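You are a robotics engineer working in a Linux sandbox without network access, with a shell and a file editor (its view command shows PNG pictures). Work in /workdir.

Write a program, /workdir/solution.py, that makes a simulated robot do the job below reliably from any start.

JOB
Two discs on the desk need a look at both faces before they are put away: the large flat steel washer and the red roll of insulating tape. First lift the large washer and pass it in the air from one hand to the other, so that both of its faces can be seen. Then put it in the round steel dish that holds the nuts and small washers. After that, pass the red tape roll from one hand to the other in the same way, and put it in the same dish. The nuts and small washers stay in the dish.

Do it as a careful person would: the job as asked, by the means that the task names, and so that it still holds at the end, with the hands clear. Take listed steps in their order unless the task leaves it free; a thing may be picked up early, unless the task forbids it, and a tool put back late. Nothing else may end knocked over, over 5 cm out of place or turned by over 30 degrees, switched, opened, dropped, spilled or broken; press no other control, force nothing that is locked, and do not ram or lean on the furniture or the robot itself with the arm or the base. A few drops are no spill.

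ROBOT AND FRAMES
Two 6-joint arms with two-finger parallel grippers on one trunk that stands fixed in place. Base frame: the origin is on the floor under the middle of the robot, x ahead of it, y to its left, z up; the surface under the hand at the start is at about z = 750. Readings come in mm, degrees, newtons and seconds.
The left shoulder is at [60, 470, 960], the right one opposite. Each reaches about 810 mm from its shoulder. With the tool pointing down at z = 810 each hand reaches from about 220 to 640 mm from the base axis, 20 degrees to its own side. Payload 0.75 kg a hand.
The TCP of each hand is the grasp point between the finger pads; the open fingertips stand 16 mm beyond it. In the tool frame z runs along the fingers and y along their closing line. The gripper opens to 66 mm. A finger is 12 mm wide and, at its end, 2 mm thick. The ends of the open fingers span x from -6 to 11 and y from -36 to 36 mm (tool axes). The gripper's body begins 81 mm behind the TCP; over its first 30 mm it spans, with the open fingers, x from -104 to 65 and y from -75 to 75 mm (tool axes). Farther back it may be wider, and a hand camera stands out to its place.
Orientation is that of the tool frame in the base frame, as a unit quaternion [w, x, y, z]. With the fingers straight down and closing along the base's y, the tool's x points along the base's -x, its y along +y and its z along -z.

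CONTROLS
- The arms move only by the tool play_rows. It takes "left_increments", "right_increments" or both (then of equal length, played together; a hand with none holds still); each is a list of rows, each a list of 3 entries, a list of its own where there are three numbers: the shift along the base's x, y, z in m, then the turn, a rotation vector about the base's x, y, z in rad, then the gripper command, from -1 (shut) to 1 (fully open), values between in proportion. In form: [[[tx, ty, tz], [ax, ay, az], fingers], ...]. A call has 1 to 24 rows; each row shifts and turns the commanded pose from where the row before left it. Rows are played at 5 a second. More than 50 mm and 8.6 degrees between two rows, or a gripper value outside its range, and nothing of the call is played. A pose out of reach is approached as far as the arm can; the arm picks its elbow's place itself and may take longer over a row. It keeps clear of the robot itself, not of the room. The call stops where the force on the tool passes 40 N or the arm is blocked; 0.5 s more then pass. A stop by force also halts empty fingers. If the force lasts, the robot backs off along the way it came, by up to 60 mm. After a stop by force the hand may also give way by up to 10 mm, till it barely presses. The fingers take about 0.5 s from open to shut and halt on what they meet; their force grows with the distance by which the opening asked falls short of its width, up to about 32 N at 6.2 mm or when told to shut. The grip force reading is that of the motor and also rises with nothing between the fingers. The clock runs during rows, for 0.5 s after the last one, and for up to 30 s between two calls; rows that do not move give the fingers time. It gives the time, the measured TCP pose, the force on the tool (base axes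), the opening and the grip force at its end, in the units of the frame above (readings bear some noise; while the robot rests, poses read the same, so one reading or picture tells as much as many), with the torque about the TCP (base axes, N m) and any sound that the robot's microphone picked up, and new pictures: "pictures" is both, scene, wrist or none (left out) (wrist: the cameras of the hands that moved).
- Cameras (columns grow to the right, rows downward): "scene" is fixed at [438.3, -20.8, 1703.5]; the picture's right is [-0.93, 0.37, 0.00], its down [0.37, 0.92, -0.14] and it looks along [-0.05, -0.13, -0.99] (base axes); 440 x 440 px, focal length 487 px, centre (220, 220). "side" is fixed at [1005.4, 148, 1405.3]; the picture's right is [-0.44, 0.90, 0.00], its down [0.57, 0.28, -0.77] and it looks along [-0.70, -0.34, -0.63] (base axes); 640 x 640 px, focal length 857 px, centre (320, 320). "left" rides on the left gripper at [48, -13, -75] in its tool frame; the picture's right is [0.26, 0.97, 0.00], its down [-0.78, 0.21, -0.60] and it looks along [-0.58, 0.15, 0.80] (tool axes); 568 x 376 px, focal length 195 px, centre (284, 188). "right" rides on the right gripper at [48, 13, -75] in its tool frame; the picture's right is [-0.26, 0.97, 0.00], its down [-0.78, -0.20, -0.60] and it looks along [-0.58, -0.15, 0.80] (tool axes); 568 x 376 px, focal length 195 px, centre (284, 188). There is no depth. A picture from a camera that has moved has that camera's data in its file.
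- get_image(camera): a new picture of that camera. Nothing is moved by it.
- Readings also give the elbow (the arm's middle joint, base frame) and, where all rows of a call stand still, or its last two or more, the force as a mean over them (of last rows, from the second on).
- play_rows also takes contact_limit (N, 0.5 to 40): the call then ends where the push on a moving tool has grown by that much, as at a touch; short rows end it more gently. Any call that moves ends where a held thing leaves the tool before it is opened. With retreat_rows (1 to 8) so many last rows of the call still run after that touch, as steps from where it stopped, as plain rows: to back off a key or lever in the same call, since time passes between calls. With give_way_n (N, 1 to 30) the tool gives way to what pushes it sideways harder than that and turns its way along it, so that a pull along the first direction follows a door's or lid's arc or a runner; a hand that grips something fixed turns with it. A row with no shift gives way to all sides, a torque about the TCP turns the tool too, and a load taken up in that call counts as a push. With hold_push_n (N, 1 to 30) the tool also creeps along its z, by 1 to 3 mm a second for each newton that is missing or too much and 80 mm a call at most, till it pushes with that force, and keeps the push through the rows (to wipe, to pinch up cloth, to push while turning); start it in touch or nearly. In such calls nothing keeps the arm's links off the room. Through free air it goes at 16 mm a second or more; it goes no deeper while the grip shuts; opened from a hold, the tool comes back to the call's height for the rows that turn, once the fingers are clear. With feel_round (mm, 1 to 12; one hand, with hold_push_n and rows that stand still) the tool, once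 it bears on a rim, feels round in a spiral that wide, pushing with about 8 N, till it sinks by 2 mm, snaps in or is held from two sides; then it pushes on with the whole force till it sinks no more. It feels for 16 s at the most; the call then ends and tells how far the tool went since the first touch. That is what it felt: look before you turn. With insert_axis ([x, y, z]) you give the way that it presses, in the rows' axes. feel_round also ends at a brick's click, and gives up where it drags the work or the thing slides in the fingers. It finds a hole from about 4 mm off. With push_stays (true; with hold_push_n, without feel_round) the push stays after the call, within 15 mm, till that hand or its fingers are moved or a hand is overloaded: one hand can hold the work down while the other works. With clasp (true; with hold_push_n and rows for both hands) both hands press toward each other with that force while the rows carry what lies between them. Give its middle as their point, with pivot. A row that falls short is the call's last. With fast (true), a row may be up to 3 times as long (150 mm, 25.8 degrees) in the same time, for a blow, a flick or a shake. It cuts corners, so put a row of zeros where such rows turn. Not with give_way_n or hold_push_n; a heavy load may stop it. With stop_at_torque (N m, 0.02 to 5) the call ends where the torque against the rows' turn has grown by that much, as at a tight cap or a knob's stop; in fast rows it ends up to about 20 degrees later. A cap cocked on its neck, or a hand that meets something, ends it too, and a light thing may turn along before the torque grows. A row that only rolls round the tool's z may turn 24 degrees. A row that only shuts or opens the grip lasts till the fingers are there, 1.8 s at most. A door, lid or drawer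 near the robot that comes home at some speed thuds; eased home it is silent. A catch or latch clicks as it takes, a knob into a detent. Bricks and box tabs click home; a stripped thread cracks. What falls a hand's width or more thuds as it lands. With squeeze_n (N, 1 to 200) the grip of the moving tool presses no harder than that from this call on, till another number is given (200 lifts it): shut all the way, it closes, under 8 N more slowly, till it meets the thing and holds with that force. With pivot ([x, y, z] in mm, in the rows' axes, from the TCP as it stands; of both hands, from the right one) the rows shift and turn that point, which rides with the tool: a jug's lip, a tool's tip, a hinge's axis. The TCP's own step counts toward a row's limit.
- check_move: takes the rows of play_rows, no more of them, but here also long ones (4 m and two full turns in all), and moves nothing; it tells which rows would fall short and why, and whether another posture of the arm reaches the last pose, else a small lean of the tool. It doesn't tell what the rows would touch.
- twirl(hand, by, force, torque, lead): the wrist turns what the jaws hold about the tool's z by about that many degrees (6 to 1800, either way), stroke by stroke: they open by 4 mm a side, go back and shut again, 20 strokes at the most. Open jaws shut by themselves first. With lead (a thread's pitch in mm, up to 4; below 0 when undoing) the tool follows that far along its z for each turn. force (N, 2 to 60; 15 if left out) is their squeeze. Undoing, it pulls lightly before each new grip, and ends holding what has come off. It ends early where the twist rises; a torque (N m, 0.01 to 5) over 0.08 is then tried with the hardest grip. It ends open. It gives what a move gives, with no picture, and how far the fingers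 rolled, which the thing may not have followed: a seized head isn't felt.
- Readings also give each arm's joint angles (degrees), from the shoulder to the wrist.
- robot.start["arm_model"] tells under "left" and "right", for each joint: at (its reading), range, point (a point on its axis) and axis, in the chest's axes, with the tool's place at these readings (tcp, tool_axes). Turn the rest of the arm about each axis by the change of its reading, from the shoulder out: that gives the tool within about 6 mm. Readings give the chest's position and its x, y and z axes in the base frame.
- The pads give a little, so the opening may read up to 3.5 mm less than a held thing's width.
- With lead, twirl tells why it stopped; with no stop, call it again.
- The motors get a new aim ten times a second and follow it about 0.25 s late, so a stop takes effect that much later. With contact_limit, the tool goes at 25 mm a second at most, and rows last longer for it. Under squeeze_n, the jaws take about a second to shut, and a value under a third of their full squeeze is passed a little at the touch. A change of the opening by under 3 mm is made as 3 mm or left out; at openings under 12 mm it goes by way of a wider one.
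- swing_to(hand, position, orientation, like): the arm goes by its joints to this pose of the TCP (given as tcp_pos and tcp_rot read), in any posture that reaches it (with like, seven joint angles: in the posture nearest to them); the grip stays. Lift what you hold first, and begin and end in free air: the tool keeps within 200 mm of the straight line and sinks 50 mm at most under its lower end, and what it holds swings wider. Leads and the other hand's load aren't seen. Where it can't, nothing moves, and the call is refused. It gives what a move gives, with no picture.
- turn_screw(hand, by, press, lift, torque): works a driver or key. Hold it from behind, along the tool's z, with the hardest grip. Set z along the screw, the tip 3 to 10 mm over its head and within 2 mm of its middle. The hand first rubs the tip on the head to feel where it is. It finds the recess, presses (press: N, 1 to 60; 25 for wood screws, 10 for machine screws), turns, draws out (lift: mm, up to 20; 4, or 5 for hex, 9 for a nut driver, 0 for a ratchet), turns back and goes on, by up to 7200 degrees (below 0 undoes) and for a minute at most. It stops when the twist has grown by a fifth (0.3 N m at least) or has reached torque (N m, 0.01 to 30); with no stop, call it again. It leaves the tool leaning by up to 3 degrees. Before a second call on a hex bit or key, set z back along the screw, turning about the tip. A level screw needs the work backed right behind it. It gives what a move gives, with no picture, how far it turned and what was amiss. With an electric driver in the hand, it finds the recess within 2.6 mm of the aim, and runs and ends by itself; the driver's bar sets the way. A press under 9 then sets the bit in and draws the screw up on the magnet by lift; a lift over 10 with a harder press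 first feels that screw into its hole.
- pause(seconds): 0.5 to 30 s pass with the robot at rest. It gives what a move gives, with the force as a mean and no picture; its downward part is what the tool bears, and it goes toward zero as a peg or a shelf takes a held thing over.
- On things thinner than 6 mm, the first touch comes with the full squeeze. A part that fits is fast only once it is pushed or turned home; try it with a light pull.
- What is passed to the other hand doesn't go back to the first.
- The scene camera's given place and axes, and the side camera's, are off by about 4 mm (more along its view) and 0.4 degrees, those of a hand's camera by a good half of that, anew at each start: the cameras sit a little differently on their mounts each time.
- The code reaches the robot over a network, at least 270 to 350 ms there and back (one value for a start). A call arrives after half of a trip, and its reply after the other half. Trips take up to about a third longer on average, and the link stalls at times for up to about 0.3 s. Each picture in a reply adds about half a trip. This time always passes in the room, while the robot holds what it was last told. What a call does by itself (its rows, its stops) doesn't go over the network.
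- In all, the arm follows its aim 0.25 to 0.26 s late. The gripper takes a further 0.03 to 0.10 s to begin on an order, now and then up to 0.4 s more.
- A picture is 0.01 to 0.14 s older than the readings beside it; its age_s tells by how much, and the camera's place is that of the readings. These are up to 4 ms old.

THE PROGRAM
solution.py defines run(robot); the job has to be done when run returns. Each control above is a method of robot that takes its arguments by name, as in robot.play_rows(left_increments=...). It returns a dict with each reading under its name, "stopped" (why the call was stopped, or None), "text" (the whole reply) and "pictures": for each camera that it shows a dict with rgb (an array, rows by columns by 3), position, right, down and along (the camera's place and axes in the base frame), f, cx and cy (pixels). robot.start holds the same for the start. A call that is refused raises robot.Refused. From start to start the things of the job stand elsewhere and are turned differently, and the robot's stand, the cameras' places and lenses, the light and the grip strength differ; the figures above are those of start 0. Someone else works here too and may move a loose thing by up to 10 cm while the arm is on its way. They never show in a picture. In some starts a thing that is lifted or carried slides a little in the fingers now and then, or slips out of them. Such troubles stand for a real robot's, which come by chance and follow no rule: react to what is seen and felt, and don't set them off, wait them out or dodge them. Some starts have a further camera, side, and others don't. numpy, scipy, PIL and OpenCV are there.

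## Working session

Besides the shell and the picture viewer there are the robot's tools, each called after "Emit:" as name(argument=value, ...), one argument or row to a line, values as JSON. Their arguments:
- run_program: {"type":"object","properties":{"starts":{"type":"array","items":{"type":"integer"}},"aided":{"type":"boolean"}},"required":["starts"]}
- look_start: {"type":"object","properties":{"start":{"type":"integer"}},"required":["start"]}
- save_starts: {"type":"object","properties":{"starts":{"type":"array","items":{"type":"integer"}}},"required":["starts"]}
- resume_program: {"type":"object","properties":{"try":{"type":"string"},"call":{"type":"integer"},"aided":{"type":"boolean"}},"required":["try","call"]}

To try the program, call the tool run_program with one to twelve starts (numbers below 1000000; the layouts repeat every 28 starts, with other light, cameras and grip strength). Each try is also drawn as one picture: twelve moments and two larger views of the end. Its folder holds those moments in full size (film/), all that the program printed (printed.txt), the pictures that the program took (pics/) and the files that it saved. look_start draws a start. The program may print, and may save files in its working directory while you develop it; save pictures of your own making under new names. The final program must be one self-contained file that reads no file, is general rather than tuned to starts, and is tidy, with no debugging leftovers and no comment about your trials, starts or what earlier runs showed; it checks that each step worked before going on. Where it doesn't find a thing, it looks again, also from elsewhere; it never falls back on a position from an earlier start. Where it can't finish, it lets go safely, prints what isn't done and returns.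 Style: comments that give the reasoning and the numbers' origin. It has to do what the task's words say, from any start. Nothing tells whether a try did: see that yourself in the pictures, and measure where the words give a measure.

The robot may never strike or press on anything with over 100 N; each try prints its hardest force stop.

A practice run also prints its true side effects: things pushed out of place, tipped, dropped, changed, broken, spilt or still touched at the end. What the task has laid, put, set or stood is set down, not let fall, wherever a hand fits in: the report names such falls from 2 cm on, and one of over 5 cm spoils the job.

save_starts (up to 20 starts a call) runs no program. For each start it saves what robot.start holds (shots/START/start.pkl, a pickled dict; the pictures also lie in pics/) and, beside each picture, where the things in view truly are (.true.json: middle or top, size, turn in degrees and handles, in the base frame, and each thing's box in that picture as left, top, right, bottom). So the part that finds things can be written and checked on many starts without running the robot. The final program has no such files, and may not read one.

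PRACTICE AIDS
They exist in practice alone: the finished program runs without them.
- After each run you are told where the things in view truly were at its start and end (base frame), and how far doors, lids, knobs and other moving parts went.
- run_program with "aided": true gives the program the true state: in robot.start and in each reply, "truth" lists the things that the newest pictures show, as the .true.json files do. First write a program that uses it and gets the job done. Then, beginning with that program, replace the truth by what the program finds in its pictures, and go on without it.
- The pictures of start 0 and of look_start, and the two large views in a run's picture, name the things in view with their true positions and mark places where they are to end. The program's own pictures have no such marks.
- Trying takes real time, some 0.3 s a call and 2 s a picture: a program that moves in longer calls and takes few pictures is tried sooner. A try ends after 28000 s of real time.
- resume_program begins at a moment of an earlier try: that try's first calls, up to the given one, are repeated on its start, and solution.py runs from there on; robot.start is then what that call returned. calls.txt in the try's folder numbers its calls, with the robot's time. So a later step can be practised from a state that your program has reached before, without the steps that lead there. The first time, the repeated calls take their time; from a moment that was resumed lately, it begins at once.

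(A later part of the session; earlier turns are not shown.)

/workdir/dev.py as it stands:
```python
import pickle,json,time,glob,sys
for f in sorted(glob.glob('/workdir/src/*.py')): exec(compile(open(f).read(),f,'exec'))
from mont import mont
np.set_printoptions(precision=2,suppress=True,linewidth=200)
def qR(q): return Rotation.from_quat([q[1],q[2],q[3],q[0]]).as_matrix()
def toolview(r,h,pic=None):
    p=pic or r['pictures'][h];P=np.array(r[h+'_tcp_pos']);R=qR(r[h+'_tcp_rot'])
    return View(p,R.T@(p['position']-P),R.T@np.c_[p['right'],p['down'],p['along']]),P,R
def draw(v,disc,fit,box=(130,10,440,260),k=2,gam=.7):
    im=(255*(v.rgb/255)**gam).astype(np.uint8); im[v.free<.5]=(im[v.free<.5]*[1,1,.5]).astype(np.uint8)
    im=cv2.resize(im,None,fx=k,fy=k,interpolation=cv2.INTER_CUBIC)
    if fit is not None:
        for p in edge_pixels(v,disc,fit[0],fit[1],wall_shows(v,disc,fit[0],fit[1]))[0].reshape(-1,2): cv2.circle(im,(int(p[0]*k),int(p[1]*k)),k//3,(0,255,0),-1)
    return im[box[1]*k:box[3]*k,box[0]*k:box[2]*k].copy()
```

```bash
cd /workdir && cat src/50_skills.py
```

```text
# --------------------------------------------------------------------- skills
OPENING = 35.0          # leaves 8 mm or more on either side of a wall
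CARRY = DESK + 145.0    # fingertips this high pass over all that stands on the desk
# Pushes on the desk, in N: firm to take the washer, light to slide along. With the
# joints' friction on top, both stay under the 40 N that stop a move.
PICK_PUSH, SLIDE_PUSH = 6.0, 3.0
# A disc that falls on its edge rolls away, so it is carried no steeper than this and only
# stood on edge in place. Some tilt is needed to reach the middle at that height.
CARRY_TILT = 30.0
LEAST_BITE = CHAMFER + 1.2      # fingers that are less deep would wedge the washer out


class Sight:
    """A thing's face, as one hand's camera finds it again and again on the way there.

    The tool truly points some degrees off its readings. The normal is kept as the
    readings have it, so that the tool can be squared to the thing. Where the thing is
    known to be level, that also tells the error, and the centre is corrected for it.
    """

    def __init__(self, arm, thing, centre, normal=None):
        self.arm, self.thing, self.centre = arm, thing, np.array(centre, float)
        self.level = normal is None
        self.normal = UP if self.level else normal
        self.seen = False

    def true(self, axes):
        return least_turn(self.normal, UP) @ axes if self.level else axes

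    def local(self):
        """Centre and normal in the tool frame."""
        position, axes = self.arm.pose
        return self.true(axes).T @ (self.centre - position), axes.T @ self.normal

    def look(self, view=None):
        view = view or self.arm.view()
        centre, normal = self.local()
        # At first the errors of one arm count, or of both where the other holds the thing.
        spread, lean = (12, 2.5) if self.seen else (25, 4.0) if self.level else (55, 5.0)
        fit = locate(view, self.thing, centre, normal, spread, lean)
        if fit is None and self.level:      # someone may have moved it, by up to 100 mm
            place = search(view, self.thing, grid(centre, normal, 170, 170))[0]
            fit = locate(view, self.thing, place, normal, 20)
        elif fit is None:
            fit = locate(view, self.thing, centre, normal, 40, 10.0)
        if fit is None:
            raise NotSeen(f"the {self.arm.hand} hand's camera doesn't find the {self.thing.name}")
        position, axes = self.arm.pose
        before = self.centre
        self.normal = unit(axes @ fit.normal + self.seen * self.normal)
        self.centre = position + self.true(axes) @ fit.centre
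        # The way and the hand's turn were chosen for the old place.
        if self.level and np.linalg.norm((self.centre - before)[:2]) > (25 if self.seen else 40):
            raise Trouble(f"the {self.thing.name} is not where it was")
        self.seen = True

    def pose_for(self, axes, point, normal):
        """The pose, near these axes, in which the face has this centre and normal in the
        tool frame."""
        axes = least_turn(axes @ normal, self.normal) @ axes
        return self.centre - self.true(axes) @ point, axes


def grip_point(disc, side, depth):
    """The centre of a disc's face in the tool frame, with the fingertips that far past it."""
    return TIP + side * mid_wall(disc) * Y - depth * Z


def depth_in(centre, normal):
    """How far the fingertips' middle is past a face that is given in the tool frame."""
    return (centre - TIP) @ normal / -normal[2]


def bite(centre, normal):
    """The same for the fingertips' deeper corner."""
    return depth_in(centre, normal) + np.ptp(TIP_CORNERS_X) / 2 * abs(normal[0] / normal[2])


def leaned(sight, axes, point):
    """Upright axes, leaned enough to reach a pose at a level thing."""
    position, squared = sight.pose_for(axes, point, axes.T @ UP)
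    return axes @ LEANS[lean_for(sight.arm.hand, position + squared @ TIP, squared)]


def straddle(sight, side, depth, posture, push=0.0):
    """Bring the open fingers down on both sides of a disc's wall, looking on the way.

    posture() gives the tool's axes, and the face's normal in the tool frame. With a
    push, the fingers go on from that depth till they bear on the desk.
    """
    arm, disc = sight.arm, sight.thing

    def go(to, step, look=True):
        axes, normal = posture()
        arm.move(*sight.pose_for(axes, grip_point(disc, side, to), normal), step, look)

    def off_line():
        centre, normal = sight.local()
        return abs(centre - grip_point(disc, side, depth_in(centre, normal)))[:2].max()

    go(-40, 30)
    sight.look()
    for _ in range(5):
        go(-11, 12)
        sight.look()
        if off_line() < 4.5:    # half of the room that the fingers have
            break
    else:
        raise Trouble(f"the {arm.hand} hand doesn't get in line with the {disc.name}")
    go(depth, 8, look=not push)
    if push:
        arm.press(push)
    sight.look()
    if off_line() > 9 or bite(*sight.local()) < max(depth / 2, LEAST_BITE):
        raise Trouble(f"the {arm.hand} hand's fingers didn't get round the {disc.name}'s wall")


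def straddle_on_desk(sight, stance, push):
    """The washer is so thin that the fingers have to bear on the desk to span it."""
    disc = sight.thing

    def posture():
        axes = leaned(sight, stance.axes, grip_point(disc, stance.side, 0))
        return axes, axes.T @ UP

    if disc is WASHER:
        straddle(sight, stance.side, disc.thick - 1, posture, push)
    else:
        straddle(sight, stance.side, disc.thick - 5, posture)


def hover(arm, disc, centre, stance):
    """Go high over a disc, and find it from there."""
    sight = Sight(arm, disc, centre)
    point = grip_point(disc, stance.side, 0)
    axes = leaned(sight, stance.axes, point)
    position = centre - axes @ point
    position += (CARRY - centre[2]) * (UP - 0.5 * axes[:, 2] * [1, 1, 0])
    arm.opening = OPENING
    arm.travel(position, axes, look=True)
    sight.look()
    return sight


def rise(arm, look=False):
    position, axes = arm.pose
    if position[2] < CARRY:
        arm.move(np.array([*position[:2], CARRY + TIP_Z]), axes, look=look)


def withdraw(arm, length, look=False):
    """Draw the open fingers out slowly along their length. Where they point down the way is
    steeper, as the arm is slow to rise and would drag the disc along."""
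    back = -arm.pose[1][:, 2]
    arm.shift(length * unit(back + (back[2] > 0.6) * UP), 10, look)


def shut_on(arm, disc):
    arm.fingers(0)
    if not arm.holds(disc):
        width = arm.width
        arm.fingers(OPENING)
        raise Trouble(f"the {arm.hand} hand shut to {width:.0f} mm, not on the {disc.name}'s wall")


def held(arm, disc, expected):
    """How a disc sits in the fingers now; it may have slid since it was last seen."""
    if not arm.holds(disc):
        raise Trouble(f"the {disc.name} is no longer in the {arm.hand} hand")
    view = arm.view()
    return (locate(view, disc, expected.centre, expected.normal, 8)
            or locate(view, disc, expected.centre, expected.normal, 15, 10.0) or expected)


def lay_down(arm, disc, grip, centre, axes):
    """Lay a held disc flat on the desk, with its upper face at a place, and let go."""
    axes = least_turn(axes @ grip.normal, UP) @ axes
    position = centre - axes @ grip.centre
    arm.travel(np.array([*position[:2], CARRY + TIP_Z]), axes)
    arm.move(position + 25 * UP, axes)      # more than the readings can be off
    arm.press(SLIDE_PUSH, seconds=3.5)
    arm.fingers(OPENING)
    withdraw(arm, 35)
    rise(arm)


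def slide(sight, way):
    """Slide a disc over the desk with one finger in its hole; the fingers stay open."""
    arm, disc = sight.arm, sight.thing
    straddle_on_desk(sight, way.stance, SLIDE_PUSH)
    push = {"hold_push_n": SLIDE_PUSH} if disc is WASHER else {}
    ahead = -way.stance.side * way.stance.axes[:, 1]
    while (left := (way.end - sight.centre) @ ahead) > 8:
        step = min(left + 4, 80.0) * ahead
        position, axes = arm.pose
        axes = axes @ LEANS[lean_for(arm.hand, position + step + axes @ TIP, axes)]
        before = sight.centre
        arm.move(position + step, axes, 12, look=True, **push)
        sight.centre = before + arm.pose[0] - position
        sight.look()
        if (sight.centre - before) @ ahead < np.linalg.norm(step) / 3:
            break                   # the next look at the desk tells how far it has come
    arm.shift(-6 * ahead, 6)        # off the wall, so that the finger doesn't lift it
    withdraw(arm, 35)
    rise(arm)


def facing(hand, tilt=90.0):
    """The tool pointing across to the other arm, one finger above the other."""
    return turn(X, tilt * SIDE[hand]) @ DOWN


def tipped(arm, grip, centre, tilt):
    """The pose that has a held disc at a place, tipped by so many degrees from lying flat."""
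    axes = facing(arm.hand, tilt)
    axes = least_turn(axes @ grip.normal, -axes[:, 2]) @ axes
    return centre - axes @ grip.centre, axes


def offer(giver, disc, grip, spot):
    """Hold a disc out on edge, so that each hand's camera gets to see one of its faces.

    The fingers point a little upward, so that the ring's weight keeps it on them.
    """
    if angle(giver.pose[1][:, 2], -UP) < 60:
        giver.travel(*tipped(giver, grip, spot - 25 * UP, CARRY_TILT))
    giver.travel(*tipped(giver, grip, spot, 97.0), look=True)
    return held(giver, disc, grip)


def level_out(taker, grip):
    """Turn a disc that was taken on edge back for carrying, where it is."""
    position, axes = taker.pose
    if angle(axes[:, 2], -UP) > 60:
        taker.travel(*tipped(taker, grip, position + axes @ grip.centre - 25 * UP, CARRY_TILT))


def take(taker, giver, disc, grip, lean):
    """Shut the taker on the free wall of an offered disc, leaning to it by so many degrees."""
    position, axes = giver.pose
    normal = -axes @ grip.normal
    sight = Sight(taker, disc, position + axes @ grip.centre + disc.thick * normal, normal)
    # The hands' y axes are opposed, so the same side gives the taker the other wall.
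    side = np.sign(grip.centre[1])
    posture = facing(taker.hand), -LEANS[lean].T @ Z
    taker.opening = OPENING
    taker.travel(*sight.pose_for(posture[0], grip_point(disc, side, -90), posture[1]), look=True)
    sight.look()
    straddle(sight, side, 10 if disc is WASHER else 13, lambda: posture)
    shut_on(taker, disc)
    return Fit(*sight.local(), 0.0, 0)


def put_in_dish(sight, disc, grip):
    """Lower a held disc into the dish, with a look at the rim from two heights, and let go."""
    arm = sight.arm

    def pose(height):
        """With the disc's lowest edge that far over the rim, as level as the reach allows."""
        spot, axes = dish_spot(arm.hand, sight.centre, np.sign(grip.centre[1]))
        under = grip.centre - disc.thick * grip.normal
        axes = least_turn(axes @ grip.normal, sight.normal) @ axes
        axes = axes @ LEANS[lean_for(arm.hand, spot - 15 * UP + axes @ (TIP - under), axes)]
        dip = disc.outer * np.linalg.norm(np.cross(axes @ grip.normal, sight.normal))
        return spot + (height + dip) * UP - sight.true(axes) @ under, axes

    def look():
        view = arm.view()
        view.hide(hull(disc, grip.centre, grip.normal, 2.0))
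        sight.look(view)

    arm.travel(*pose(CARRY - sight.centre[2]), look=True)
    look()
    for _ in range(4):
        arm.move(*pose(30), look=True)
        grip = held(arm, disc, grip)
        look()
        if np.linalg.norm((pose(30)[0] - arm.pose[0])[:2]) < 15:
            break
    else:
        raise Trouble(f"the {arm.hand} hand doesn't get over the dish")
    # Aimed at the floor; the soft arm lets the disc stop on whatever lies there.
    arm.move(*pose(2), 12)
    arm.move(*pose(3 - DISH_DEPTH), 7)
    if not arm.holds(disc):
        raise Trouble(f"the {disc.name} left the {arm.hand} hand early")
    arm.fingers(disc.outer - disc.hole + 11)
    withdraw(arm, 45, look=True)


def seen_in_dish(sight, disc):
    """Does the hand's camera show the disc lying inside the dish's rim?"""
    view = sight.arm.view()
    sight.look(view)
    rim, normal = sight.local()
    # The nuts hold it some 7 mm off the floor.
    fit = locate(view, disc, rim + (7 + disc.thick - DISH_DEPTH) * normal, normal, 35, 8.0)
    return bool(fit and np.linalg.norm(np.cross(fit.centre - rim, normal)) < DISH.outer - disc.outer
                and (fit.centre - rim) @ normal < disc.thick)
```

```bash
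cd /workdir && cat src/60_job.py; cat mk.sh hooks.py devrig.py
```

```text
# -------------------------------------------------------------------- the job
SURE, FAINT = 0.11, 0.06    # search scores: a clear find, and the least worth a closer look
ROUNDS = 24                 # of steps for one disc; it takes three or four if all goes well


class Lost(Trouble):
    """No camera shows a thing anywhere on the desk."""


class Job:
    """Each round takes the step that fits what the hands hold, so that after any
    trouble the work goes on from the true state of things."""

    def __init__(self, robot):
        self.rig = Rig(robot)
        self.arms = self.rig.arms
        self.has_side = "side" in robot.start["pictures"]
        self.places = {}        # centres of the upper faces of the things on the desk
        self.empty = []         # things with places where a closer look didn't find them
        self.edge = self.clutter = None
        self.done = []
        self.begin()

    def begin(self):
        self.giver = self.taker = self.grip = None
        self.passed = False     # the taker has had the disc; it never goes back to the giver
        self.released = False   # the disc has been let go inside the dish
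        self.dish_known = False
        self.slides = 0

    # ---- looking
    def parked(self, arm):
        return np.linalg.norm(arm.pose[0] - parking(arm.hand)) < 30

    def park(self, *arms):
        """Take these hands, or all empty ones, out of the way and out of the cameras' view."""
        arms = arms or [arm for arm in self.arms.values() if arm.opening > 0]
        paths = {arm: arm.arc(parking(arm.hand), DOWN) for arm in arms if not self.parked(arm)}
        if paths:
            self.rig.play(paths)

    def views(self):
        """Views of the desk: the fixed cameras', then the empty hands' from several places."""
        yield View(self.rig.picture("scene"))
        if self.has_side:
            yield View(self.rig.picture("side"))
        for hand, arm in self.arms.items():
            if arm.opening > 0:
                for x, y in ((300, -330), (330, -80), (480, -200)):
                    arm.travel(np.array([x, y * SIDE[hand], 1000.0]), DOWN, look=True)
                    yield arm.view_in_base()
                self.park()

    def scan(self, view, thing):
        points = grid(np.array([480.0, 0.0, DESK + thing.thick]), UP, 320, 600)
        return search(view, thing, points, [p for t, p in self.empty if t is thing])

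    def find(self, thing):
        place, best = None, FAINT
        for view in self.views():
            point, score = self.scan(view, thing)
            if score > best:
                place, best = point, score
            if best > SURE:
                break
        self.park()
        if place is None:
            self.empty = []
            raise Lost(f"no camera finds the {thing.name}")
        self.places[thing] = place

    def survey(self, disc):
        self.park()
        scene = View(self.rig.picture("scene"))
        self.places = {}
        for other in (WASHER, TAPE):
            if other is not disc and other not in self.done:
                point, score = self.scan(scene, other)
                if score > FAINT:
                    self.places[other] = point
        self.find(DISH)
        self.dish_known = True
        self.find(disc)
        if self.edge is None:
            self.edge = desk_edge(scene, min(place[0] for place in self.places.values()))
        self.clutter = clutter(scene, self.places, self.edge)

    def obstacles(self, disc):
        rows = [np.insert(hull(thing, place, UP), 3, ROOM_KNOWN, axis=1)
                for thing, place in self.places.items() if thing is not disc]
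        return np.vstack(rows + [np.insert(self.clutter, 3, ROOM_CLUTTER, axis=1)])

    def approach(self, arm, disc, stance):
        try:
            return hover(arm, disc, self.places[disc], stance)
        except NotSeen:
            self.empty.append((disc, self.places[disc]))
            raise

    # ---- the steps
    def fetch(self, disc):
        """Lift the disc, or slide it nearer to the hand that has to lift it."""
        try:
            self.survey(disc)
            inside = np.linalg.norm((self.places[disc] - self.places[DISH])[:2]) < 45
        except Lost:
            if DISH not in self.places or not (self.released or self.look_in_dish(disc)):
                raise
            inside = True       # steel on steel doesn't show from afar
        if inside and self.passed:
            self.done.append(disc)
            return
        if inside:
            raise Lost(f"the {disc.name} lies in the dish without having been passed")
        self.released = False
        centre, obstacles = self.places[disc], self.obstacles(disc)
        arm = (self.taker if self.passed else self.giver) or self.arms[
            choose_giver(centre, self.places[DISH])]
        other = self.arms[OTHER[arm.hand]]
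        stance = best_stance(arm.hand, disc, centre, obstacles, not self.passed)
        if stance.lean > GOOD_LEAN[disc] and (self.slides < 3 or stance.lean > PICK_LEAN):
            way = best_way(other.hand, disc, centre, obstacles, self.edge + 50)
            after = way and best_stance(arm.hand, disc, way.end, obstacles, not self.passed)
            if way and way.stance.cost < 100 and (
                    stance.lean > PICK_LEAN or after.lean + after.cost < stance.lean + stance.cost - 8):
                self.slides += 1
                slide(self.approach(other, disc, way.stance), way)
                return
        if stance.lean > PICK_LEAN:
            raise Lost(f"the {disc.name} can't be brought within the {arm.hand} hand's reach")
        sight = self.approach(arm, disc, stance)
        straddle_on_desk(sight, stance, PICK_PUSH)
        shut_on(arm, disc)
        if not self.passed:
            self.giver, self.taker = arm, other
        self.grip = Fit(*sight.local(), 0.0, 0)
        arm.shift(30 * UP, 10)
        rise(arm, look=True)
        self.grip = held(arm, disc, self.grip)
        if bite(self.grip.centre, self.grip.normal) < LEAST_BITE:
            print(f"The {disc.name} has slid in the fingers; it is laid down and taken anew.")
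            lay_down(arm, disc, self.grip, sight.centre, arm.pose[1])

    def look_in_dish(self, disc):
        dish = self.places[DISH]
        arm = self.arms[min(SIDE, key=lambda hand: dish_lean(hand, dish))]
        axes = upright(arm.hand, dish) @ LEANS[dish_lean(arm.hand, dish)]
        arm.travel(dish + (CARRY - dish[2]) * UP, axes, look=True)
        sight = Sight(arm, DISH, dish)
        sight.look()
        arm.move(sight.centre + 45 * UP, axes, look=True)
        seen = seen_in_dish(sight, disc)
        rise(arm)
        return seen

    def pass_on(self, disc):
        dish = self.places[DISH]
        spot = pass_spot(dish, self.edge, self.obstacles(disc))
        self.grip = offer(self.giver, disc, self.grip, spot)
        # The taker takes half of the lean that the dish will ask for into its grip.
        lean = min(dish_lean(self.taker.hand, dish) // 2, 18)
        self.grip = take(self.taker, self.giver, disc, self.grip, lean)
        self.passed = True
        self.giver.fingers(OPENING - 3)
        withdraw(self.giver, 70)
        self.park()

    def stow(self, disc):
        arm = self.taker
        self.grip = held(arm, disc, self.grip)
        level_out(arm, self.grip)
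        if not self.dish_known:
            self.park(*self.arms.values())
            self.find(DISH)
        self.dish_known = False     # should this step fail, the dish is looked for anew
        sight = Sight(arm, DISH, self.places[DISH])
        put_in_dish(sight, disc, self.grip)
        self.released = True
        seen = seen_in_dish(sight, disc)
        rise(arm)
        if seen:
            self.done.append(disc)

    def back_off(self):
        """After trouble: empty hands open and draw back, a full one rises."""
        for arm in self.arms.values():
            if arm.opening == 0 and not any(arm.holds(disc) for disc in (WASHER, TAPE)):
                arm.opening = OPENING
            if arm.opening > 0 and not self.parked(arm):
                arm.fingers(arm.opening)
                withdraw(arm, 60)
        for arm in self.arms.values():
            rise(arm)
        self.park()

    def put_away(self, disc):
        self.begin()
        trouble, losses = False, 0
        for _ in range(ROUNDS):
            try:
                if trouble:
                    self.back_off()
                    trouble = False
                if self.passed and self.taker.holds(disc):
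                    self.stow(disc)
                elif self.giver and self.giver.holds(disc):
                    self.pass_on(disc)
                else:
                    self.fetch(disc)
            except Trouble as what:
                print(f"With the {disc.name}: {what}.")
                trouble, losses = True, losses + isinstance(what, Lost)
            if disc in self.done or losses == 2:
                break
        return disc in self.done

    def let_go(self, disc):
        """Lay a disc that is still held on a free part of the desk, and clear the hands."""
        self.back_off()
        for hand, arm in self.arms.items():
            if arm.holds(disc):
                side, obstacles = np.sign(self.grip.centre[1]), self.obstacles(disc)

                def cost(place):
                    gap = np.linalg.norm((obstacles[:, :3] - place)[:, :2], axis=1).min(initial=99)
                    stance = rate_stance(hand, disc, place, upright(hand, place), side, obstacles)
                    return stance.cost + 2 * max(disc.outer + ROOM_CLUTTER - gap, 0)

                place = min((np.array([self.edge + x, y * SIDE[hand], DESK + disc.thick])
                             for x in (90, 130, 170) for y in range(-120, -400, -40)), key=cost)
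                lay_down(arm, disc, self.grip, place, upright(hand, place))
        self.park()


def run(robot):
    job = Job(robot)
    failed = next((disc for disc in (WASHER, TAPE) if not job.put_away(disc)), None)
    for _ in range(3):
        try:
            if failed:
                job.let_go(failed)
            job.park()
            break
        except Trouble as what:
            print(f"While clearing the hands: {what}.")
    for disc in (WASHER, TAPE):
        print(f"The {disc.name} " + ("was passed and lies in the dish." if disc in job.done
                                     else "is NOT put away."))
cd /workdir; cat src/*.py $@ hooks.py > solution.py; python3 -c "compile(open('solution.py').read(),'s','exec')"

# ---- development hooks
import pickle as _pk, os as _os, time as _tm
np.set_printoptions(precision=1,suppress=True,linewidth=250)
_F=open('dbg.txt','w'); _LOC=[]
def dbg(*a): print(*a,file=_F,flush=True)
def _wrapmove(name):
    f=getattr(Arm,name)
    def g(s,p,R,*a,**k):
        try: f(s,p,R,*a,**k)
        finally: dbg('  '+name[:2],s.hand[0],'t%.0f'%s.rig.reply['time_s'],p,'err',s.pose[0]-p,np.degrees(rotvec(s.pose[1]@R.T)),'F',np.round(s.rig.reply[s.hand+'_force']).astype(int),'w',s.width,'q',np.delete(s.rig.reply[s.hand+'_joint angles'],2).round().astype(int),'tilt %.0f'%angle(s.pose[1][:,2],-Z))
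    setattr(Arm,name,g)
_wrapmove('move');_wrapmove('travel')
_fg=Arm.fingers
def _fingers(s,o,*a,**k):
    p=s.pose[0]
    try: _fg(s,o,*a,**k)
    finally: dbg('  fingers',s.hand[0],o,'->',s.width,'gf',s.rig.reply[s.hand+'_gripper_force'],'moved',s.pose[0]-p,'F',s.rig.reply[s.hand+'_force'])
Arm.fingers=_fingers
_pr=Arm.press
def _press(s,f,**k):
    p=s.pose[0]
    try: _pr(s,f,**k)
    finally: dbg('  press',s.hand[0],f,'moved',s.pose[0]-p,'F',s.rig.reply[s.hand+'_force'])
Arm.press=_press
_vi=View.__init__
def _init(s,pic,*a,**k): _vi(s,pic,*a,**k); s.pic=pic
View.__init__=_init
_lo=locate
def locate(v,disc,c,n,*a,**k):
    f=_lo(v,disc,c,n,*a,**k)
    _LOC.append(dict(pic=v.pic,pos=v.position,axes=v.axes,free=v.free>.5,disc=tuple(disc),c=c,n=n,a=a,k=k,fit=f and tuple(f)))
    dbg('  loc',len(_LOC)-1,disc.name[-6:],'guess',c,np.degrees(n)[:2],'fit',*((f.centre,np.degrees(f.normal)[:2],round(f.share,2),f.count) if f else (None,)))
    return f
_se=search
def search(v,th,*a,**k):
    r=_se(v,th,*a,**k);dbg('  search',th.name[-6:],v.rgb.shape[0],r[0],round(float(r[1]),3));return r
_sl=Sight.look
def _look(s,*a,**k):
    _sl(s,*a,**k);dbg('    at',s.centre,np.degrees(s.normal)[:2])
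Sight.look=_look
def _wrapstep(name):
    f=getattr(Job,name)
    def g(s,*a,**k):
        dbg('==',name,*[x.name for x in a if isinstance(x,Disc)],'t%.0f'%s.rig.reply['time_s'])
        try: return f(s,*a,**k)
        except Trouble as e: dbg('!! TROUBLE',e,'|',s.rig.reply['text'][:0]);raise
    setattr(Job,name,g)
for _n in('fetch','pass_on','stow','back_off','let_go'): _wrapstep(_n)
def _wrapfn(name):
    f=globals()[name]
    def g(*a,**k):
        r=f(*a,**k)
        st=getattr(r,'stance',r)
        if r is not None: dbg('  plan',name,a[0],'yaw %.0f'%np.degrees(np.arctan2(-st.axes[1,0],-st.axes[0,0])),'side',st.side,'cost %.0f'%st.cost,getattr(r,'end',''))
        return r
    globals()[name]=g
_wrapfn('best_stance');_wrapfn('best_way')
_sid=seen_in_dish
def seen_in_dish(*a):
    r=_sid(*a);dbg('== indish',r);return r
_ld=lay_down
def lay_down(*a):
    dbg('== lay_down');return _ld(*a)
_run=run
def run(robot):
    t=_tm.time()
    try: _run(robot)
    finally: _pk.dump(_LOC,open('loc.pkl','wb'));dbg('real %.0f'%(_tm.time()-t))
import pickle
def devjob(robot,start,openings):
    class F: pass
    f=F();f.start=pickle.load(open(f'/workdir/shots/{start}/start.pkl','rb'))
    job=Job(f);job.rig.robot=robot;job.rig.reply=robot.start
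    for h,o in openings.items(): job.arms[h].opening=o
    return job
```

```bash
cd /workdir && ls runs | tail -30; ls runs/018_start118; cat runs/018_start118/printed.txt; cat runs/018_start118/dbg.txt | cut -c1-220 | head -120
```

```text
008_start5
008_start7
009_start0
010_start0
011_start0
012_start2
013_start0
013_start2
014_start2
014_start3
014_start7
014_start8
015_start108
015_start109
015_start110
015_start111
015_start112
015_start113
015_start114
015_start115
017_start114
017_start116
018_start117
018_start118
018_start119
018_start120
018_start121
018_start122
018_start123
018_start124
calls.txt
dbg.txt
film
film.png
loc.pkl
pics
printed.txt
solution.py
With the large washer: stopped in row 7 (right hand): the held thing left the tool; the commanded pose is now the measured one.
The large washer was passed and lies in the dish.
The red tape roll was passed and lies in the dish.
== fetch large washer t0
  search e roll 440 [ 328. -100.  769.] 0.187
  search l dish 440 [576. -72. 792.] 0.135
  search washer 440 [468. 162. 754.] 0.172
  plan best_stance left yaw -37 side 1 cost 0 
  tr l t10 [456.  140.3 911. ] err [  1.7   4.1 -10.5] [0.9 0.4 0.4] F [-16  14  -2] w 35.1 q [39 36 67  0 78  3] tilt 1
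  loc 0 washer guess [  0.   19.2 146.7] [0.9 0.4] fit [  2.8  25.4 147. ] [ 1.1 -0.5] 1.0 144
    at [467.6 167.1 753.4] [-0.7 -0.6]
  mo l t13 [455.7 145.4 809.4] err [-2.5  2.   0.4] [-0.2  0.3  0.1] F [ 4 -2  6] w 35.1 q [40 41 76 -1 63  3] tilt 1
  loc 1 washer guess [ 0.1 24.7 56.3] [ 0.2 -0.3] fit [-0.7 26.6 57.2] [ 1.3 -0.3] 0.96 118
    at [468.9 168.4 752.4] [-1.2 -0.3]
  mo l t14 [457.  146.8 779.4] err [-1.4  0.   0.3] [ 0.  -0.  -0.4] F [ 4 -3  4] w 35.1 q [40 44 77 -1 58  3] tilt 1
  loc 2 washer guess [ 2.6 25.3 27.3] [0. 0.] fit [ 1.3 25.7 26.5] [-1.1 -0.1] 0.89 99
    at [470.4 167.8 753.2] [-0.8 -0.7]
  mo l t16 [458.4 146.1 766.2] err [ 1.2 -1.7  0.8] [ 0.1 -0.3 -0. ] F [-14  11   6] w 35.1 q [40 46 75 -1 58  3] tilt 1
  press l 6.0 moved [ 1.  -0.4 -0.2] F [-18.0, 14.4, 11.9]
  loc 3 washer guess [ 6.7 24.8 13.7] [-0.5  0.2] fit [ 6.9 25.9 13.8] [-0.2  0.2] 0.89 95
    at [470.9 168.8 753.1] [-0.9 -0.6]
  fingers l 0 -> 18.5 gf 32.8 moved [-0.1 -2.9 -0.2] F [-7.4, 4.8, 8.3]
  mo l t22 [460.5 141.1 796.6] err [ -0.9   4.8 -10.6] [0.9 0.9 0.1] F [ -2   2 -10] w 18.5 q [40 45 74 -1 61  3] tilt 1
  mo l t24 [459.6 145.9 911. ] err [ 5.1 -5.   0.5] [-0.  -0.   0.3] F [-1  2 -9] w 18.5 q [40 37 64 -1 80  3] tilt 1
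  loc 4 washer guess [ 8.6 28.3 13.4] [-0.7  0.1] fit [ 2.8 24.  12.7] [-1.1  0.6] 0.99 78
== pass_on large washer t24
  tr l t28 [452.6 -14.6 982.9] err [-5.9  6.9 -0.2] [ 1.1 -0.8  1.1] F [-9 11 -1] w 18.5 q [45 40 48 19 70 43] tilt 28
  tr l t32 [ 452.6   15.3 1007.4] err [-1.1 -0.7 -2.8] [0.5 1.2 1. ] F [ 14 -10  -8] w 18.5 q [ 34  36  92 118  66 -44] tilt 96
  loc 5 washer guess [ 2.8 24.  12.7] [-1.1  0.6] fit [ 3.4 24.3 12.9] [-1.2  1.2] 0.99 79
  tr r t36 [ 435.5 -112.3  970.9] err [ 2.2  1.8 -4.3] [-0.8  0.8 -1. ] F [ 0 -1  5] w 35.1 q [ 26  24 113 112  60 -51] tilt 82
  loc 6 washer guess [  7.2  30.1 102.8] [-10.8  -0.8] fit [ 5.7 43.9 98.9] [-13.6  -3.1] 0.91 131
    at [449.1  -7.  996.6] [  3.9 -57. ]
  mo r t38 [447.  -64.9 976.8] err [-1.  -1.6 -5.2] [-0.1  0.5  0.2] F [-13  -7   4] w 35.1 q [ 29  30 103 112  62 -48] tilt 85
  loc 7 washer guess [ 2.7 29.9 57.2] [-9.7 -0. ] fit [ 2.7 28.2 56.9] [-12.1   0.1] 0.89 108
    at [449.   -7.4 994.9] [  5.2 -56.9]
  mo r t40 [450.5 -36.6 972.8] err [1.6 0.2 1.4] [-0.2 -0.1 -0.5] F [-14 -10   3] w 35.1 q [ 32  32  97 112  59 -45] tilt 85
  loc 8 washer guess [ 5.3 23.2 26.7] [-10.4  -0.2] fit [ 4.9 22.7 28.1] [-9.7 -1.4] 0.95 108
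    at [449.5  -6.1 994.3] [  4.8 -56.9]
  mo r t42 [452.7 -14.2 970.4] err [ 1.1 -0.3 -1. ] [0.1 0.2 0.1] F [-13 -11   4] w 35.1 q [ 34  35  94 114  57 -45] tilt 86
  loc 9 washer guess [ 4.7 25.5  6.2] [-9.8  0.1] fit [ 4.1 25.   6.5] [-8.2 -0.9] 0.93 97
    at [450.1  -5.9 993.9] [  4. -57.]
  fingers r 0 -> 18.7 gf 32.9 moved [0.  1.  1.2] F [-13.4, -10.7, 4.3]
  fingers l 32.0 -> 32.5 gf 0.0 moved [0.2 0.1 0.8] F [1.7, -2.6, -5.6]
  mo l t49 [449.4  85.9 999.6] err [-1.7 -2.6  2.9] [-0.6 -0.6 -0.4] F [14 -8 -7] w 32.5 q [ 26  31 102 115  75 -47] tilt 97
== stow large washer t53
  loc 10 washer guess [ 3.8 23.8  5.6] [-8.9 -0.6] fit [ 3.  23.8  7.6] [-7.4 -0.5] 0.95 76
  tr r t58 [453.8 -28.4 961.3] err [-1.6 -1.1 -1.4] [-0.3  0.6  1.2] F [-8 -7 -7] w 18.7 q [43 32 68 20 57 36] tilt 30
  tr r t60 [569.4 -93.1 914.8] err [-25.7   5.9   8.8] [ 4.7  4.  -4.1] F [-10  -8  -3] w 0.0 q [37 43 52  4 65  3] tilt 21
!! TROUBLE stopped in row 7 (right hand): the held thing left the tool; the commanded pose is now the measured one | 
== back_off t60
  fingers r 35.0 -> 35.1 gf 0.1 moved [ 0.3 -0.3  0.1] F [1.5, 1.1, 0.2]
  mo r t66 [536.8 -95.5 982.7] err [-1.1  1.5 -5.7] [-0.1  0.4 -0.3] F [-3 -1 -9] w 35.1 q [37 40 48  4 72  4] tilt 20
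== fetch large washer t70
  search e roll 440 [ 328. -100.  769.] 0.187
  search l dish 440 [576. -72. 792.] 0.134
  search washer 440 [764. 360. 754.] 0.005
  search washer 640 [ 712. -466.  754.] 0.012
  tr l t77 [ 300.  330. 1000.] err [2.5 1.7 2.6] [-0.1 -0.1 -0.3] F [ 4 -2  5] w 32.5 q [ 30 -14 116   0  78  29] tilt 0
  search washer 376 [606. 308. 754.] 0.008
  tr l t80 [ 330.   80. 1000.] err [ -0.1   1.2 -13.2] [1.1 0.8 0.3] F [-11  16  -7] w 32.5 q [55 25 69  0 87 56] tilt 1
  search washer 376 [550. 196. 754.] 0.002
  tr l t83 [ 480.  200. 1000.] err [ 0.4 -2.1  0.7] [ 0.2  0.5 -0.2] F [-20  13  -8] w 32.5 q [33 30 58  0 93 33] tilt 1
  search washer 376 [760. 348. 754.] 0.042
  tr r t90 [ 300. -330. 1000.] err [ 4.6 -1.5 -1.2] [-0.6 -0.3  0. ] F [ 0 -2  4] w 35.1 q [ 30 -13 116  -1  77  30] tilt 1
  search washer 376 [ 434. -340.  754.] 0.004
  tr r t93 [ 330.  -80. 1000.] err [ 0.   1.6 -5.1] [-0.6  0.   0.3] F [-11 -18  -7] w 35.1 q [56 24 68  0 88 55] tilt 1
  search washer 376 [ 242. -504.  754.] 0.006
  tr r t96 [ 480. -200. 1000.] err [-2.7  0.3 -0.8] [ 0.2  0.6 -0.3] F [-20 -13  -7] w 35.1 q [33 29 60  0 92 33] tilt 1
  search washer 376 [ 348. -404.  754.] 0.009
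  tr r t105 [576. -72. 895.] err [-20.  -13.2 -13.1] [-0.7  0.5 -0. ] F [-22 -17   0] w 35.1 q [38 49 49  0 63  0] tilt 19
  loc 11 l dish guess [ 6.9 -1.4 92.8] [-18.8  -0.2] fit [ 7.4  2.3 91.5] [-20.8  -1.4] 1.0 99
    at [576.8 -68.9 794. ] [2.4 0.4]
  mo r t107 [576.8 -68.9 839. ] err [-15.4  -8.5  -1.5] [ 0.2  0.4 -0.2] F [-23 -17   2] w 35.1 q [38 53 49  0 58  0] tilt 20
  loc 12 l dish guess [ 0.2 -2.  46.9] [-21.5  -0.8] fit [ 0.6 -1.7 48.2] [-21.3  -1. ] 0.99 87
    at [576.7 -68.7 792.6] [2.4 0.3]
  loc 13 washer guess [ 6.9 -1.4 63.9] [-21.4  -0.9] fit [-9.3 14.6 76.5] [-20.1  -3.5] 0.81 101
== indish True
  mo r t109 [561.4 -77.4 911. ] err [-10.1  -8.7  -5.3] [-0.3  0.4  0.3] F [ 0 -1 -8] w 35.1 q [38 47 49  0 65  0] tilt 19
== fetch red tape roll t109
  search l dish 440 [576. -72. 792.] 0.133
  search e roll 440 [ 328. -100.  769.] 0.187
  plan best_stance left yaw -80 side 1 cost 18 
  tr l t120 [300.7 -83.5 911.3] err [  4.1   3.9 -10. ] [0.5 0.6 0.1] F [-9 21 -1] w 35.4 q [ 64  43  56   6  65 -17] tilt 17
  loc 14 e roll guess [ 16.3  20.3 133.3] [-17.1  -0.5] fit [ 21.9  26.5 131.6] [-17.4  -1.7] 0.99 143
    at [330.4 -94.3 768.6] [-1.1 -0.5]
  mo l t122 [304.6 -85.7 823.2] err [-2.3  1.9 -2.1] [ 0.3 -0.1 -0.2] F [ 3 -5  6] w 35.4 q [ 65  49  60   3  55 -16] tilt 16
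  loc 15 e roll guess [ 0.6 25.7 54.8] [-16.5   0.2] fit [ 1.  25.5 54.1] [-16.7   0.3] 0.97 121
    at [330.2 -93.9 769.2] [-1.  -0.6]
  mo l t124 [305.8 -93.6 796. ] err [-1.6 -0.2 -1.5] [ 0.2 -0.  -0.3] F [-8 22  3] w 35.4 q [ 66  54  56   4  54 -16] tilt 16
  loc 16 e roll guess [ 3.  25.5 25.6] [-16.6   0.1] fit [ 2.9 26.3 25.8] [-16.7   0.1] 0.99 111
    at [330.9 -93.9 769. ] [-1.  -0.7]
  mo l t126 [ 307.9 -100.8  772. ] err [-0.5 -0.4 -1.3] [ 0.1 -0.   0.2] F [-10  23   5] w 35.4 q [ 66  58  53   4  53 -16] tilt 16
  loc 17 e roll guess [ 3.3 24.5  0.7] [-16.7   0. ] fit [ 3.5 25.   0.6] [-16.7   0.1] 0.93 95
    at [331.5 -93.6 769.2] [-1.  -0.7]
  fingers l 0 -> 13.8 gf 33.4 moved [ 0.7 -3.   0.6] F [3.2, -5.8, 2.8]
  mo l t130 [ 308.1 -104.2  801.3] err [-0.9  4.2 -8.4] [ 1.2  0.6 -0.2] F [-1  2 -9] w 13.8 q [ 66  56  52   4  57 -16] tilt 16
  mo l t132 [ 307.2 -100.   911. ] err [-2.3  7.8  1.2] [ 0.1 -0.2  0. ] F [-1  4 -9] w 13.8 q [ 66  47  46   3  71 -15] tilt 16
  loc 18 e roll guess [ 6.5 24.9  0.2] [-17.4   0.1] fit [ 1.5 23.9  3.7] [-15.5   1.1] 0.99 81
== pass_on red tape roll t132
  tr l t136 [450.5 -19.  975.1] err [-1.4 -2.7 -1.3] [ 2.3 -0.3  1.3] F [ 19 -24   4] w 13.5 q [51 36 58  3 56 55] tilt 31
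  tr l t142 [ 450.5    6.4 1008.4] err [ 3.2 -1.3  3.5] [-0.3  1.   1.8] F [ 12 -10  -8] w 13.5 q [ 40  31 100 139  55 -57] tilt 96
  loc 19 e roll guess [ 1.5 23.9  3.7] [-15.5   1.1] fit [ 1.7 24.   4. ] [-15.5   1. ] 0.94 78
  tr r t146 [ 442.2 -128.3  980. ] err [  1.   -3.6 -10.9] [-1.3  1.7 -1.2] F [ 0 -2  4] w 35.1 q [ 22  23 113 108  62 -48] tilt 82
  loc 20 e roll guess [  7.5  37.9 107. ] [-10.9  -1.2] fit [  6.8  52.  104.2] [-13.7  -3.1] 0.97 140
    at [ 453.9  -21.5 1005.2] [  4.7 -56.9]
  mo r t148 [452.5 -79.5 986.3] err [ 2.5 -0.6 -1.4] [ 0.3 -0.2 -0.3] F [-14  -6   4] w 35.1 q [ 27  28 102 109  62 -45] tilt 85
  loc 21 e roll guess [ 6.3 25.1 56.4] [-10.3   0.3] fit [ 7.2 23.2 56.2] [-10.5   0.6] 0.94 118
    at [ 453.   -21.7 1003.2] [  4.8 -56.8]
  mo r t150 [454.3 -51.  981.9] err [-0.4 -0.4  0.6] [ 0.2  0.1 -0.2] F [-14  -9   3] w 35.1 q [ 30  30  99 110  60 -44] tilt 85
  loc 22 e roll guess [ 3.3 23.2 27.6] [-10.1   0.2] fit [ 2.5 22.5 28. ] [-10.1   0.4] 0.98 111
    at [ 453.8  -21.4 1002.5] [  4.8 -56.8]
  mo r t152 [457.3 -26.9 979. ] err [ 0.2  0.8 -0.6] [-0.1 -0.2 -0. ] F [-14 -11   4] w 35.1 q [ 33  33  94 111  57 -43] tilt 85
  loc 23 e roll guess [ 3.5 24.5  2.1] [-10.   -0.1] fit [ 3.3 23.8  2.1] [-10.   -0.1] 0.99 104
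    at [ 454.1  -21.5 1001.8] [  4.8 -56.8]
  fingers r 0 -> 13.5 gf 33.5 moved [-0.3  1.3  0.9] F [-14.3, -8.5, 2.8]
  fingers l 32.0 -> 31.7 gf 0.0 moved [-0.1  0.   0.4] F [6.2, -5.2, -6.1]
  mo l t158 [ 432.4   73.4 1007.3] err [-3.2 -1.5  6.7] [-0.2 -0.  -0.2] F [ 12 -10  -6] w 31.7 q [ 34  23 115 136  63 -59] tilt 96
== stow red tape roll t163
  loc 24 e roll guess [ 2.5 22.8  0.9] [-9.7 -0.4] fit [ 1.7 23.3  2.3] [-9.2 -0.9] 0.94 84
  tr r t168 [457.5 -41.3 967.3] err [-0.9 -2.6 -4.4] [-0.7  0.8  1.5] F [-5 -6 -6] w 13.3 q [42 30 70 19 55 36] tilt 30
  tr r t170 [567.5 -94.  922.7] err [-9.1 -6.4  3.9] [0.8 1.3 0.6] F [-24 -18   0] w 13.0 q [36 45 48  1 67 -2] tilt 20
  loc 25 l dish guess [ 15.9  10.  137.4] [-19.3   0.6] fit [ 17.2  14.6 134.1] [-20.8  -1.2] 1.0 61
    at [576.8 -70.8 795.2] [ 2.4 -0.4]
```

```bash
cd /workdir && cat runs/018_start118/calls.txt | cut -c1-200 | head -60; cat sm.sh st.py; cat e2.py; cat chk2.py; cat lay.py
```

```text
1 3.5 s play_rows
2 3.8 s get_image
3 10.4 s play_rows
4 12.6 s play_rows
5 14.5 s play_rows
6 16.4 s play_rows
7 18.5 s play_rows
8 20.6 s play_rows
9 22.2 s play_rows
10 24.4 s play_rows
11 27.5 s play_rows
12 31.6 s play_rows
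13 36.1 s play_rows
14 38.2 s play_rows
15 40.4 s play_rows
16 42.3 s play_rows
17 44.4 s play_rows
18 46.1 s play_rows
19 48.7 s play_rows
20 53.2 s play_rows
21 53.5 s get_image
22 57.7 s play_rows
23 60.4 s play_rows
24 63.0 s play_rows
25 65.7 s play_rows
26 69.8 s play_rows
27 70.1 s get_image
28 73.3 s get_image
29 76.6 s play_rows
30 80.1 s play_rows
31 83.3 s play_rows
32 87.3 s play_rows
33 89.8 s play_rows
34 93.3 s play_rows
35 96.4 s play_rows
36 100.6 s play_rows
37 104.9 s play_rows
38 106.6 s play_rows
39 109.0 s play_rows
40 113.1 s play_rows
41 113.4 s get_image
42 120.5 s play_rows
43 122.5 s play_rows
44 124.5 s play_rows
45 126.4 s play_rows
46 128.3 s play_rows
47 130.1 s play_rows
48 132.0 s play_rows
49 136.3 s play_rows
50 141.5 s play_rows
51 146.1 s play_rows
52 148.1 s play_rows
53 150.0 s play_rows
54 152.2 s play_rows
55 154.1 s play_rows
56 155.8 s play_rows
57 158.2 s play_rows
58 163.3 s play_rows
59 163.7 s get_image
60 167.8 s play_rows
# short summary of runs: steps and troubles
for r in "$@"; do for d in runs/${r}*; do echo "-- $d"; grep "^==\|TROUBLE\|^real" $d/dbg.txt | sed 's/large washer/W/;s/red tape roll/T/;s/^== //;s/(the readings are.*//' | cut -c1-150 | tr '\n' ';'; echo; done; done
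# per-run statistics: peak force reading, grips
import sys,glob,re,numpy as np
for r in sys.argv[1:]:
  for d in sorted(glob.glob(f'runs/{r}*')):
    T=open(d+'/dbg.txt').read().split('\n');F=[];step='';out=[]
    for i,l in enumerate(T):
        if l.startswith('=='): step=l.split()[1]
        m=re.search(r' F \[([^\]]*)\]',l)
        if m: F.append((np.linalg.norm([float(x) for x in m.group(1).replace(',',' ').split()]),step))
        m=re.search(r'loc \d+ (washer|e roll) guess.* fit \[([^\]]*)\] \[([^\]]*)\] ([\d.]+)',l)
        if m:
            c=[float(x) for x in m.group(2).split()];n=[float(x) for x in m.group(3).split()]
            past=16-c[2]+(3.5-c[0])*np.radians(n[0])*-1*-1*-1+(0-c[1])*np.radians(n[1])*-1*-1*-1
            past=-( (c[0]-3.5)*np.radians(n[0])+c[1]*np.radians(n[1]))*-1+16-c[2]
            if past>-3: out.append(f"{m.group(1)[0]}{step[0]}{past:.1f}")
    print(d[5:],'maxF %.0f %s'%max(F),' '.join(out))
def run(robot):
    job=devjob(robot,2,{'left':35});L=job.arms['left']
    s=Sight(L,WASHER,[282.5,202.9,752.6]);s.normal=unit([np.radians(-3.5),np.radians(-2.6),1]);s.seen=True
    try:
      s.look()
      A=L.pose[1]
      L.move(*s.pose_for(A,grip_point(WASHER,1,2),A.T@UP),8,look=True);s.look()
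      for k in range(2):
        job.rig.play({L:[]},True,still=5,hold_push_n=2);dbg(job.rig.reply['text'][:600]);s.look()
      for k in range(3):
        step=-50*A[:,1]*[1,1,0]
        L.move(L.pose[0]+step,L.pose[1],12,look=True,hold_push_n=1);dbg(job.rig.reply['text'][:200]);s.centre=s.centre+step;s.look()
      withdraw(L,35,True)
    except Trouble as e: dbg(e)
exec(open('/workdir/dev.py').read())
from lay import truth
import sys
class FA(Arm):
    def __init__(s,h,pose): s.hand=h;s._p=pose
    pose=property(lambda s:s._p)
def rng(path): 
    P=np.array(path);return P.min(0).round().astype(int),P.max(0).round().astype(int)
for s in range(28):
    st=pickle.load(open(f'shots/{s}/start.pkl','rb'));T=truth(s)
    pl={WASHER:T['large steel washer']+[0,0,2],TAPE:T['insulating tape']+[0,0,9.5],DISH:T['steel parts dish']+[0,0,21]}
    v=View(st['pictures']['scene']);edge=desk_edge(v,min(p[0] for p in pl.values()));cl=clutter(v,pl,edge)
    for d in (WASHER,TAPE):
        ob=np.vstack([np.insert(hull(t,p,UP),3,ROOM_KNOWN,axis=1) for t,p in pl.items() if t is not d and not(t is WASHER)]+[np.insert(cl,3,ROOM_CLUTTER,axis=1)])
        c=pl[d];h=choose_giver(c,pl[DISH]);o=f'{s} {d.name[-4:]} {h[0]}'
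        S=best_stance(h,d,c,ob,True);o+=' lean %d'%S.lean
        for k in range(3):
            if S.lean<=GOOD_LEAN[d]: break
            w=best_way(OTHER[h],d,c,ob,edge+50)
            if w is None: o+=' noway';break
            S2=best_stance(h,d,w.end,ob,True);o+=' | drag %.0f lean0 %d cost %.0f/%.0f -> lean %d cost %.0f'%(np.linalg.norm(w.end-c),w.stance.lean,w.stance.cost,w.cost,S2.lean,S2.cost)
            if S2.cost>S.cost-5: o+=' (no)';break
            c=w.end;S=S2
        spot=pass_spot(pl[DISH],edge,ob);g=Fit(grip_point(d,S.side,3),-Z,0,0);A=FA(h,None)
        p,R=tipped(A,g,spot-25*UP,30);pi=pulled_in(h,p,R);path=FA(h,(pi,R)).line(*tipped(A,g,spot,97))
        B=FA(OTHER[h],None);k=min(dish_lean(B.hand,pl[DISH])//2,18);g2=Fit(grip_point(d,S.side,10),-LEANS[k].T@Z,0,0)
        p2,R2=tipped(B,g2,spot-25*UP,30);path2=FA(B.hand,tipped(B,g2,spot,83)).line(p2,R2)
        P=np.array(path);P2=np.array(path2)
        print(s,d.name[-4:],h[0],'edge',int(edge),spot[:2],'pull %.0f %.0f'%(np.linalg.norm(pi-p),np.linalg.norm(pulled_in(B.hand,p2,R2)-p2)),'b %.0f %.0f'%(P[:,4].min(),P2[:,4].min()),'a %.0f %.0f'%(P[:,3].max(),P2[:,3].max()),'dq %.0f %.0f'%(abs(np.diff(P,axis=0)).max(),abs(np.diff(P2,axis=0)).max()))
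import json,glob,numpy as np
def truth(s):
    T={}
    for f in glob.glob(f'/workdir/shots/{s}/pics/*.true.json'):
        for t in json.load(open(f))['things']:
            if t['name'] not in('nut','washer'): T[t['name']]=np.array(t['centre'])
    return T
if __name__=='__main__':
    L=np.array([60,470]);R=np.array([60,-470])
    for s in range(28):
        T=truth(s);o=f'{s:2d}'
        for k in('large steel washer','insulating tape','steel parts dish'):
            c=T.get(k,np.zeros(3))[:2];o+=f' | {k[-6:]} {c[0]:4.0f},{c[1]:5.0f} L{np.linalg.norm(c-L):4.0f} R{np.linalg.norm(c-R):4.0f}'
        print(o,'| gel',T.get('hand gel bottle',np.zeros(3))[:2],[k for k in T if k not in('large steel washer','insulating tape','steel parts dish','hand gel bottle','gel bottle cap','blue press top')])
```

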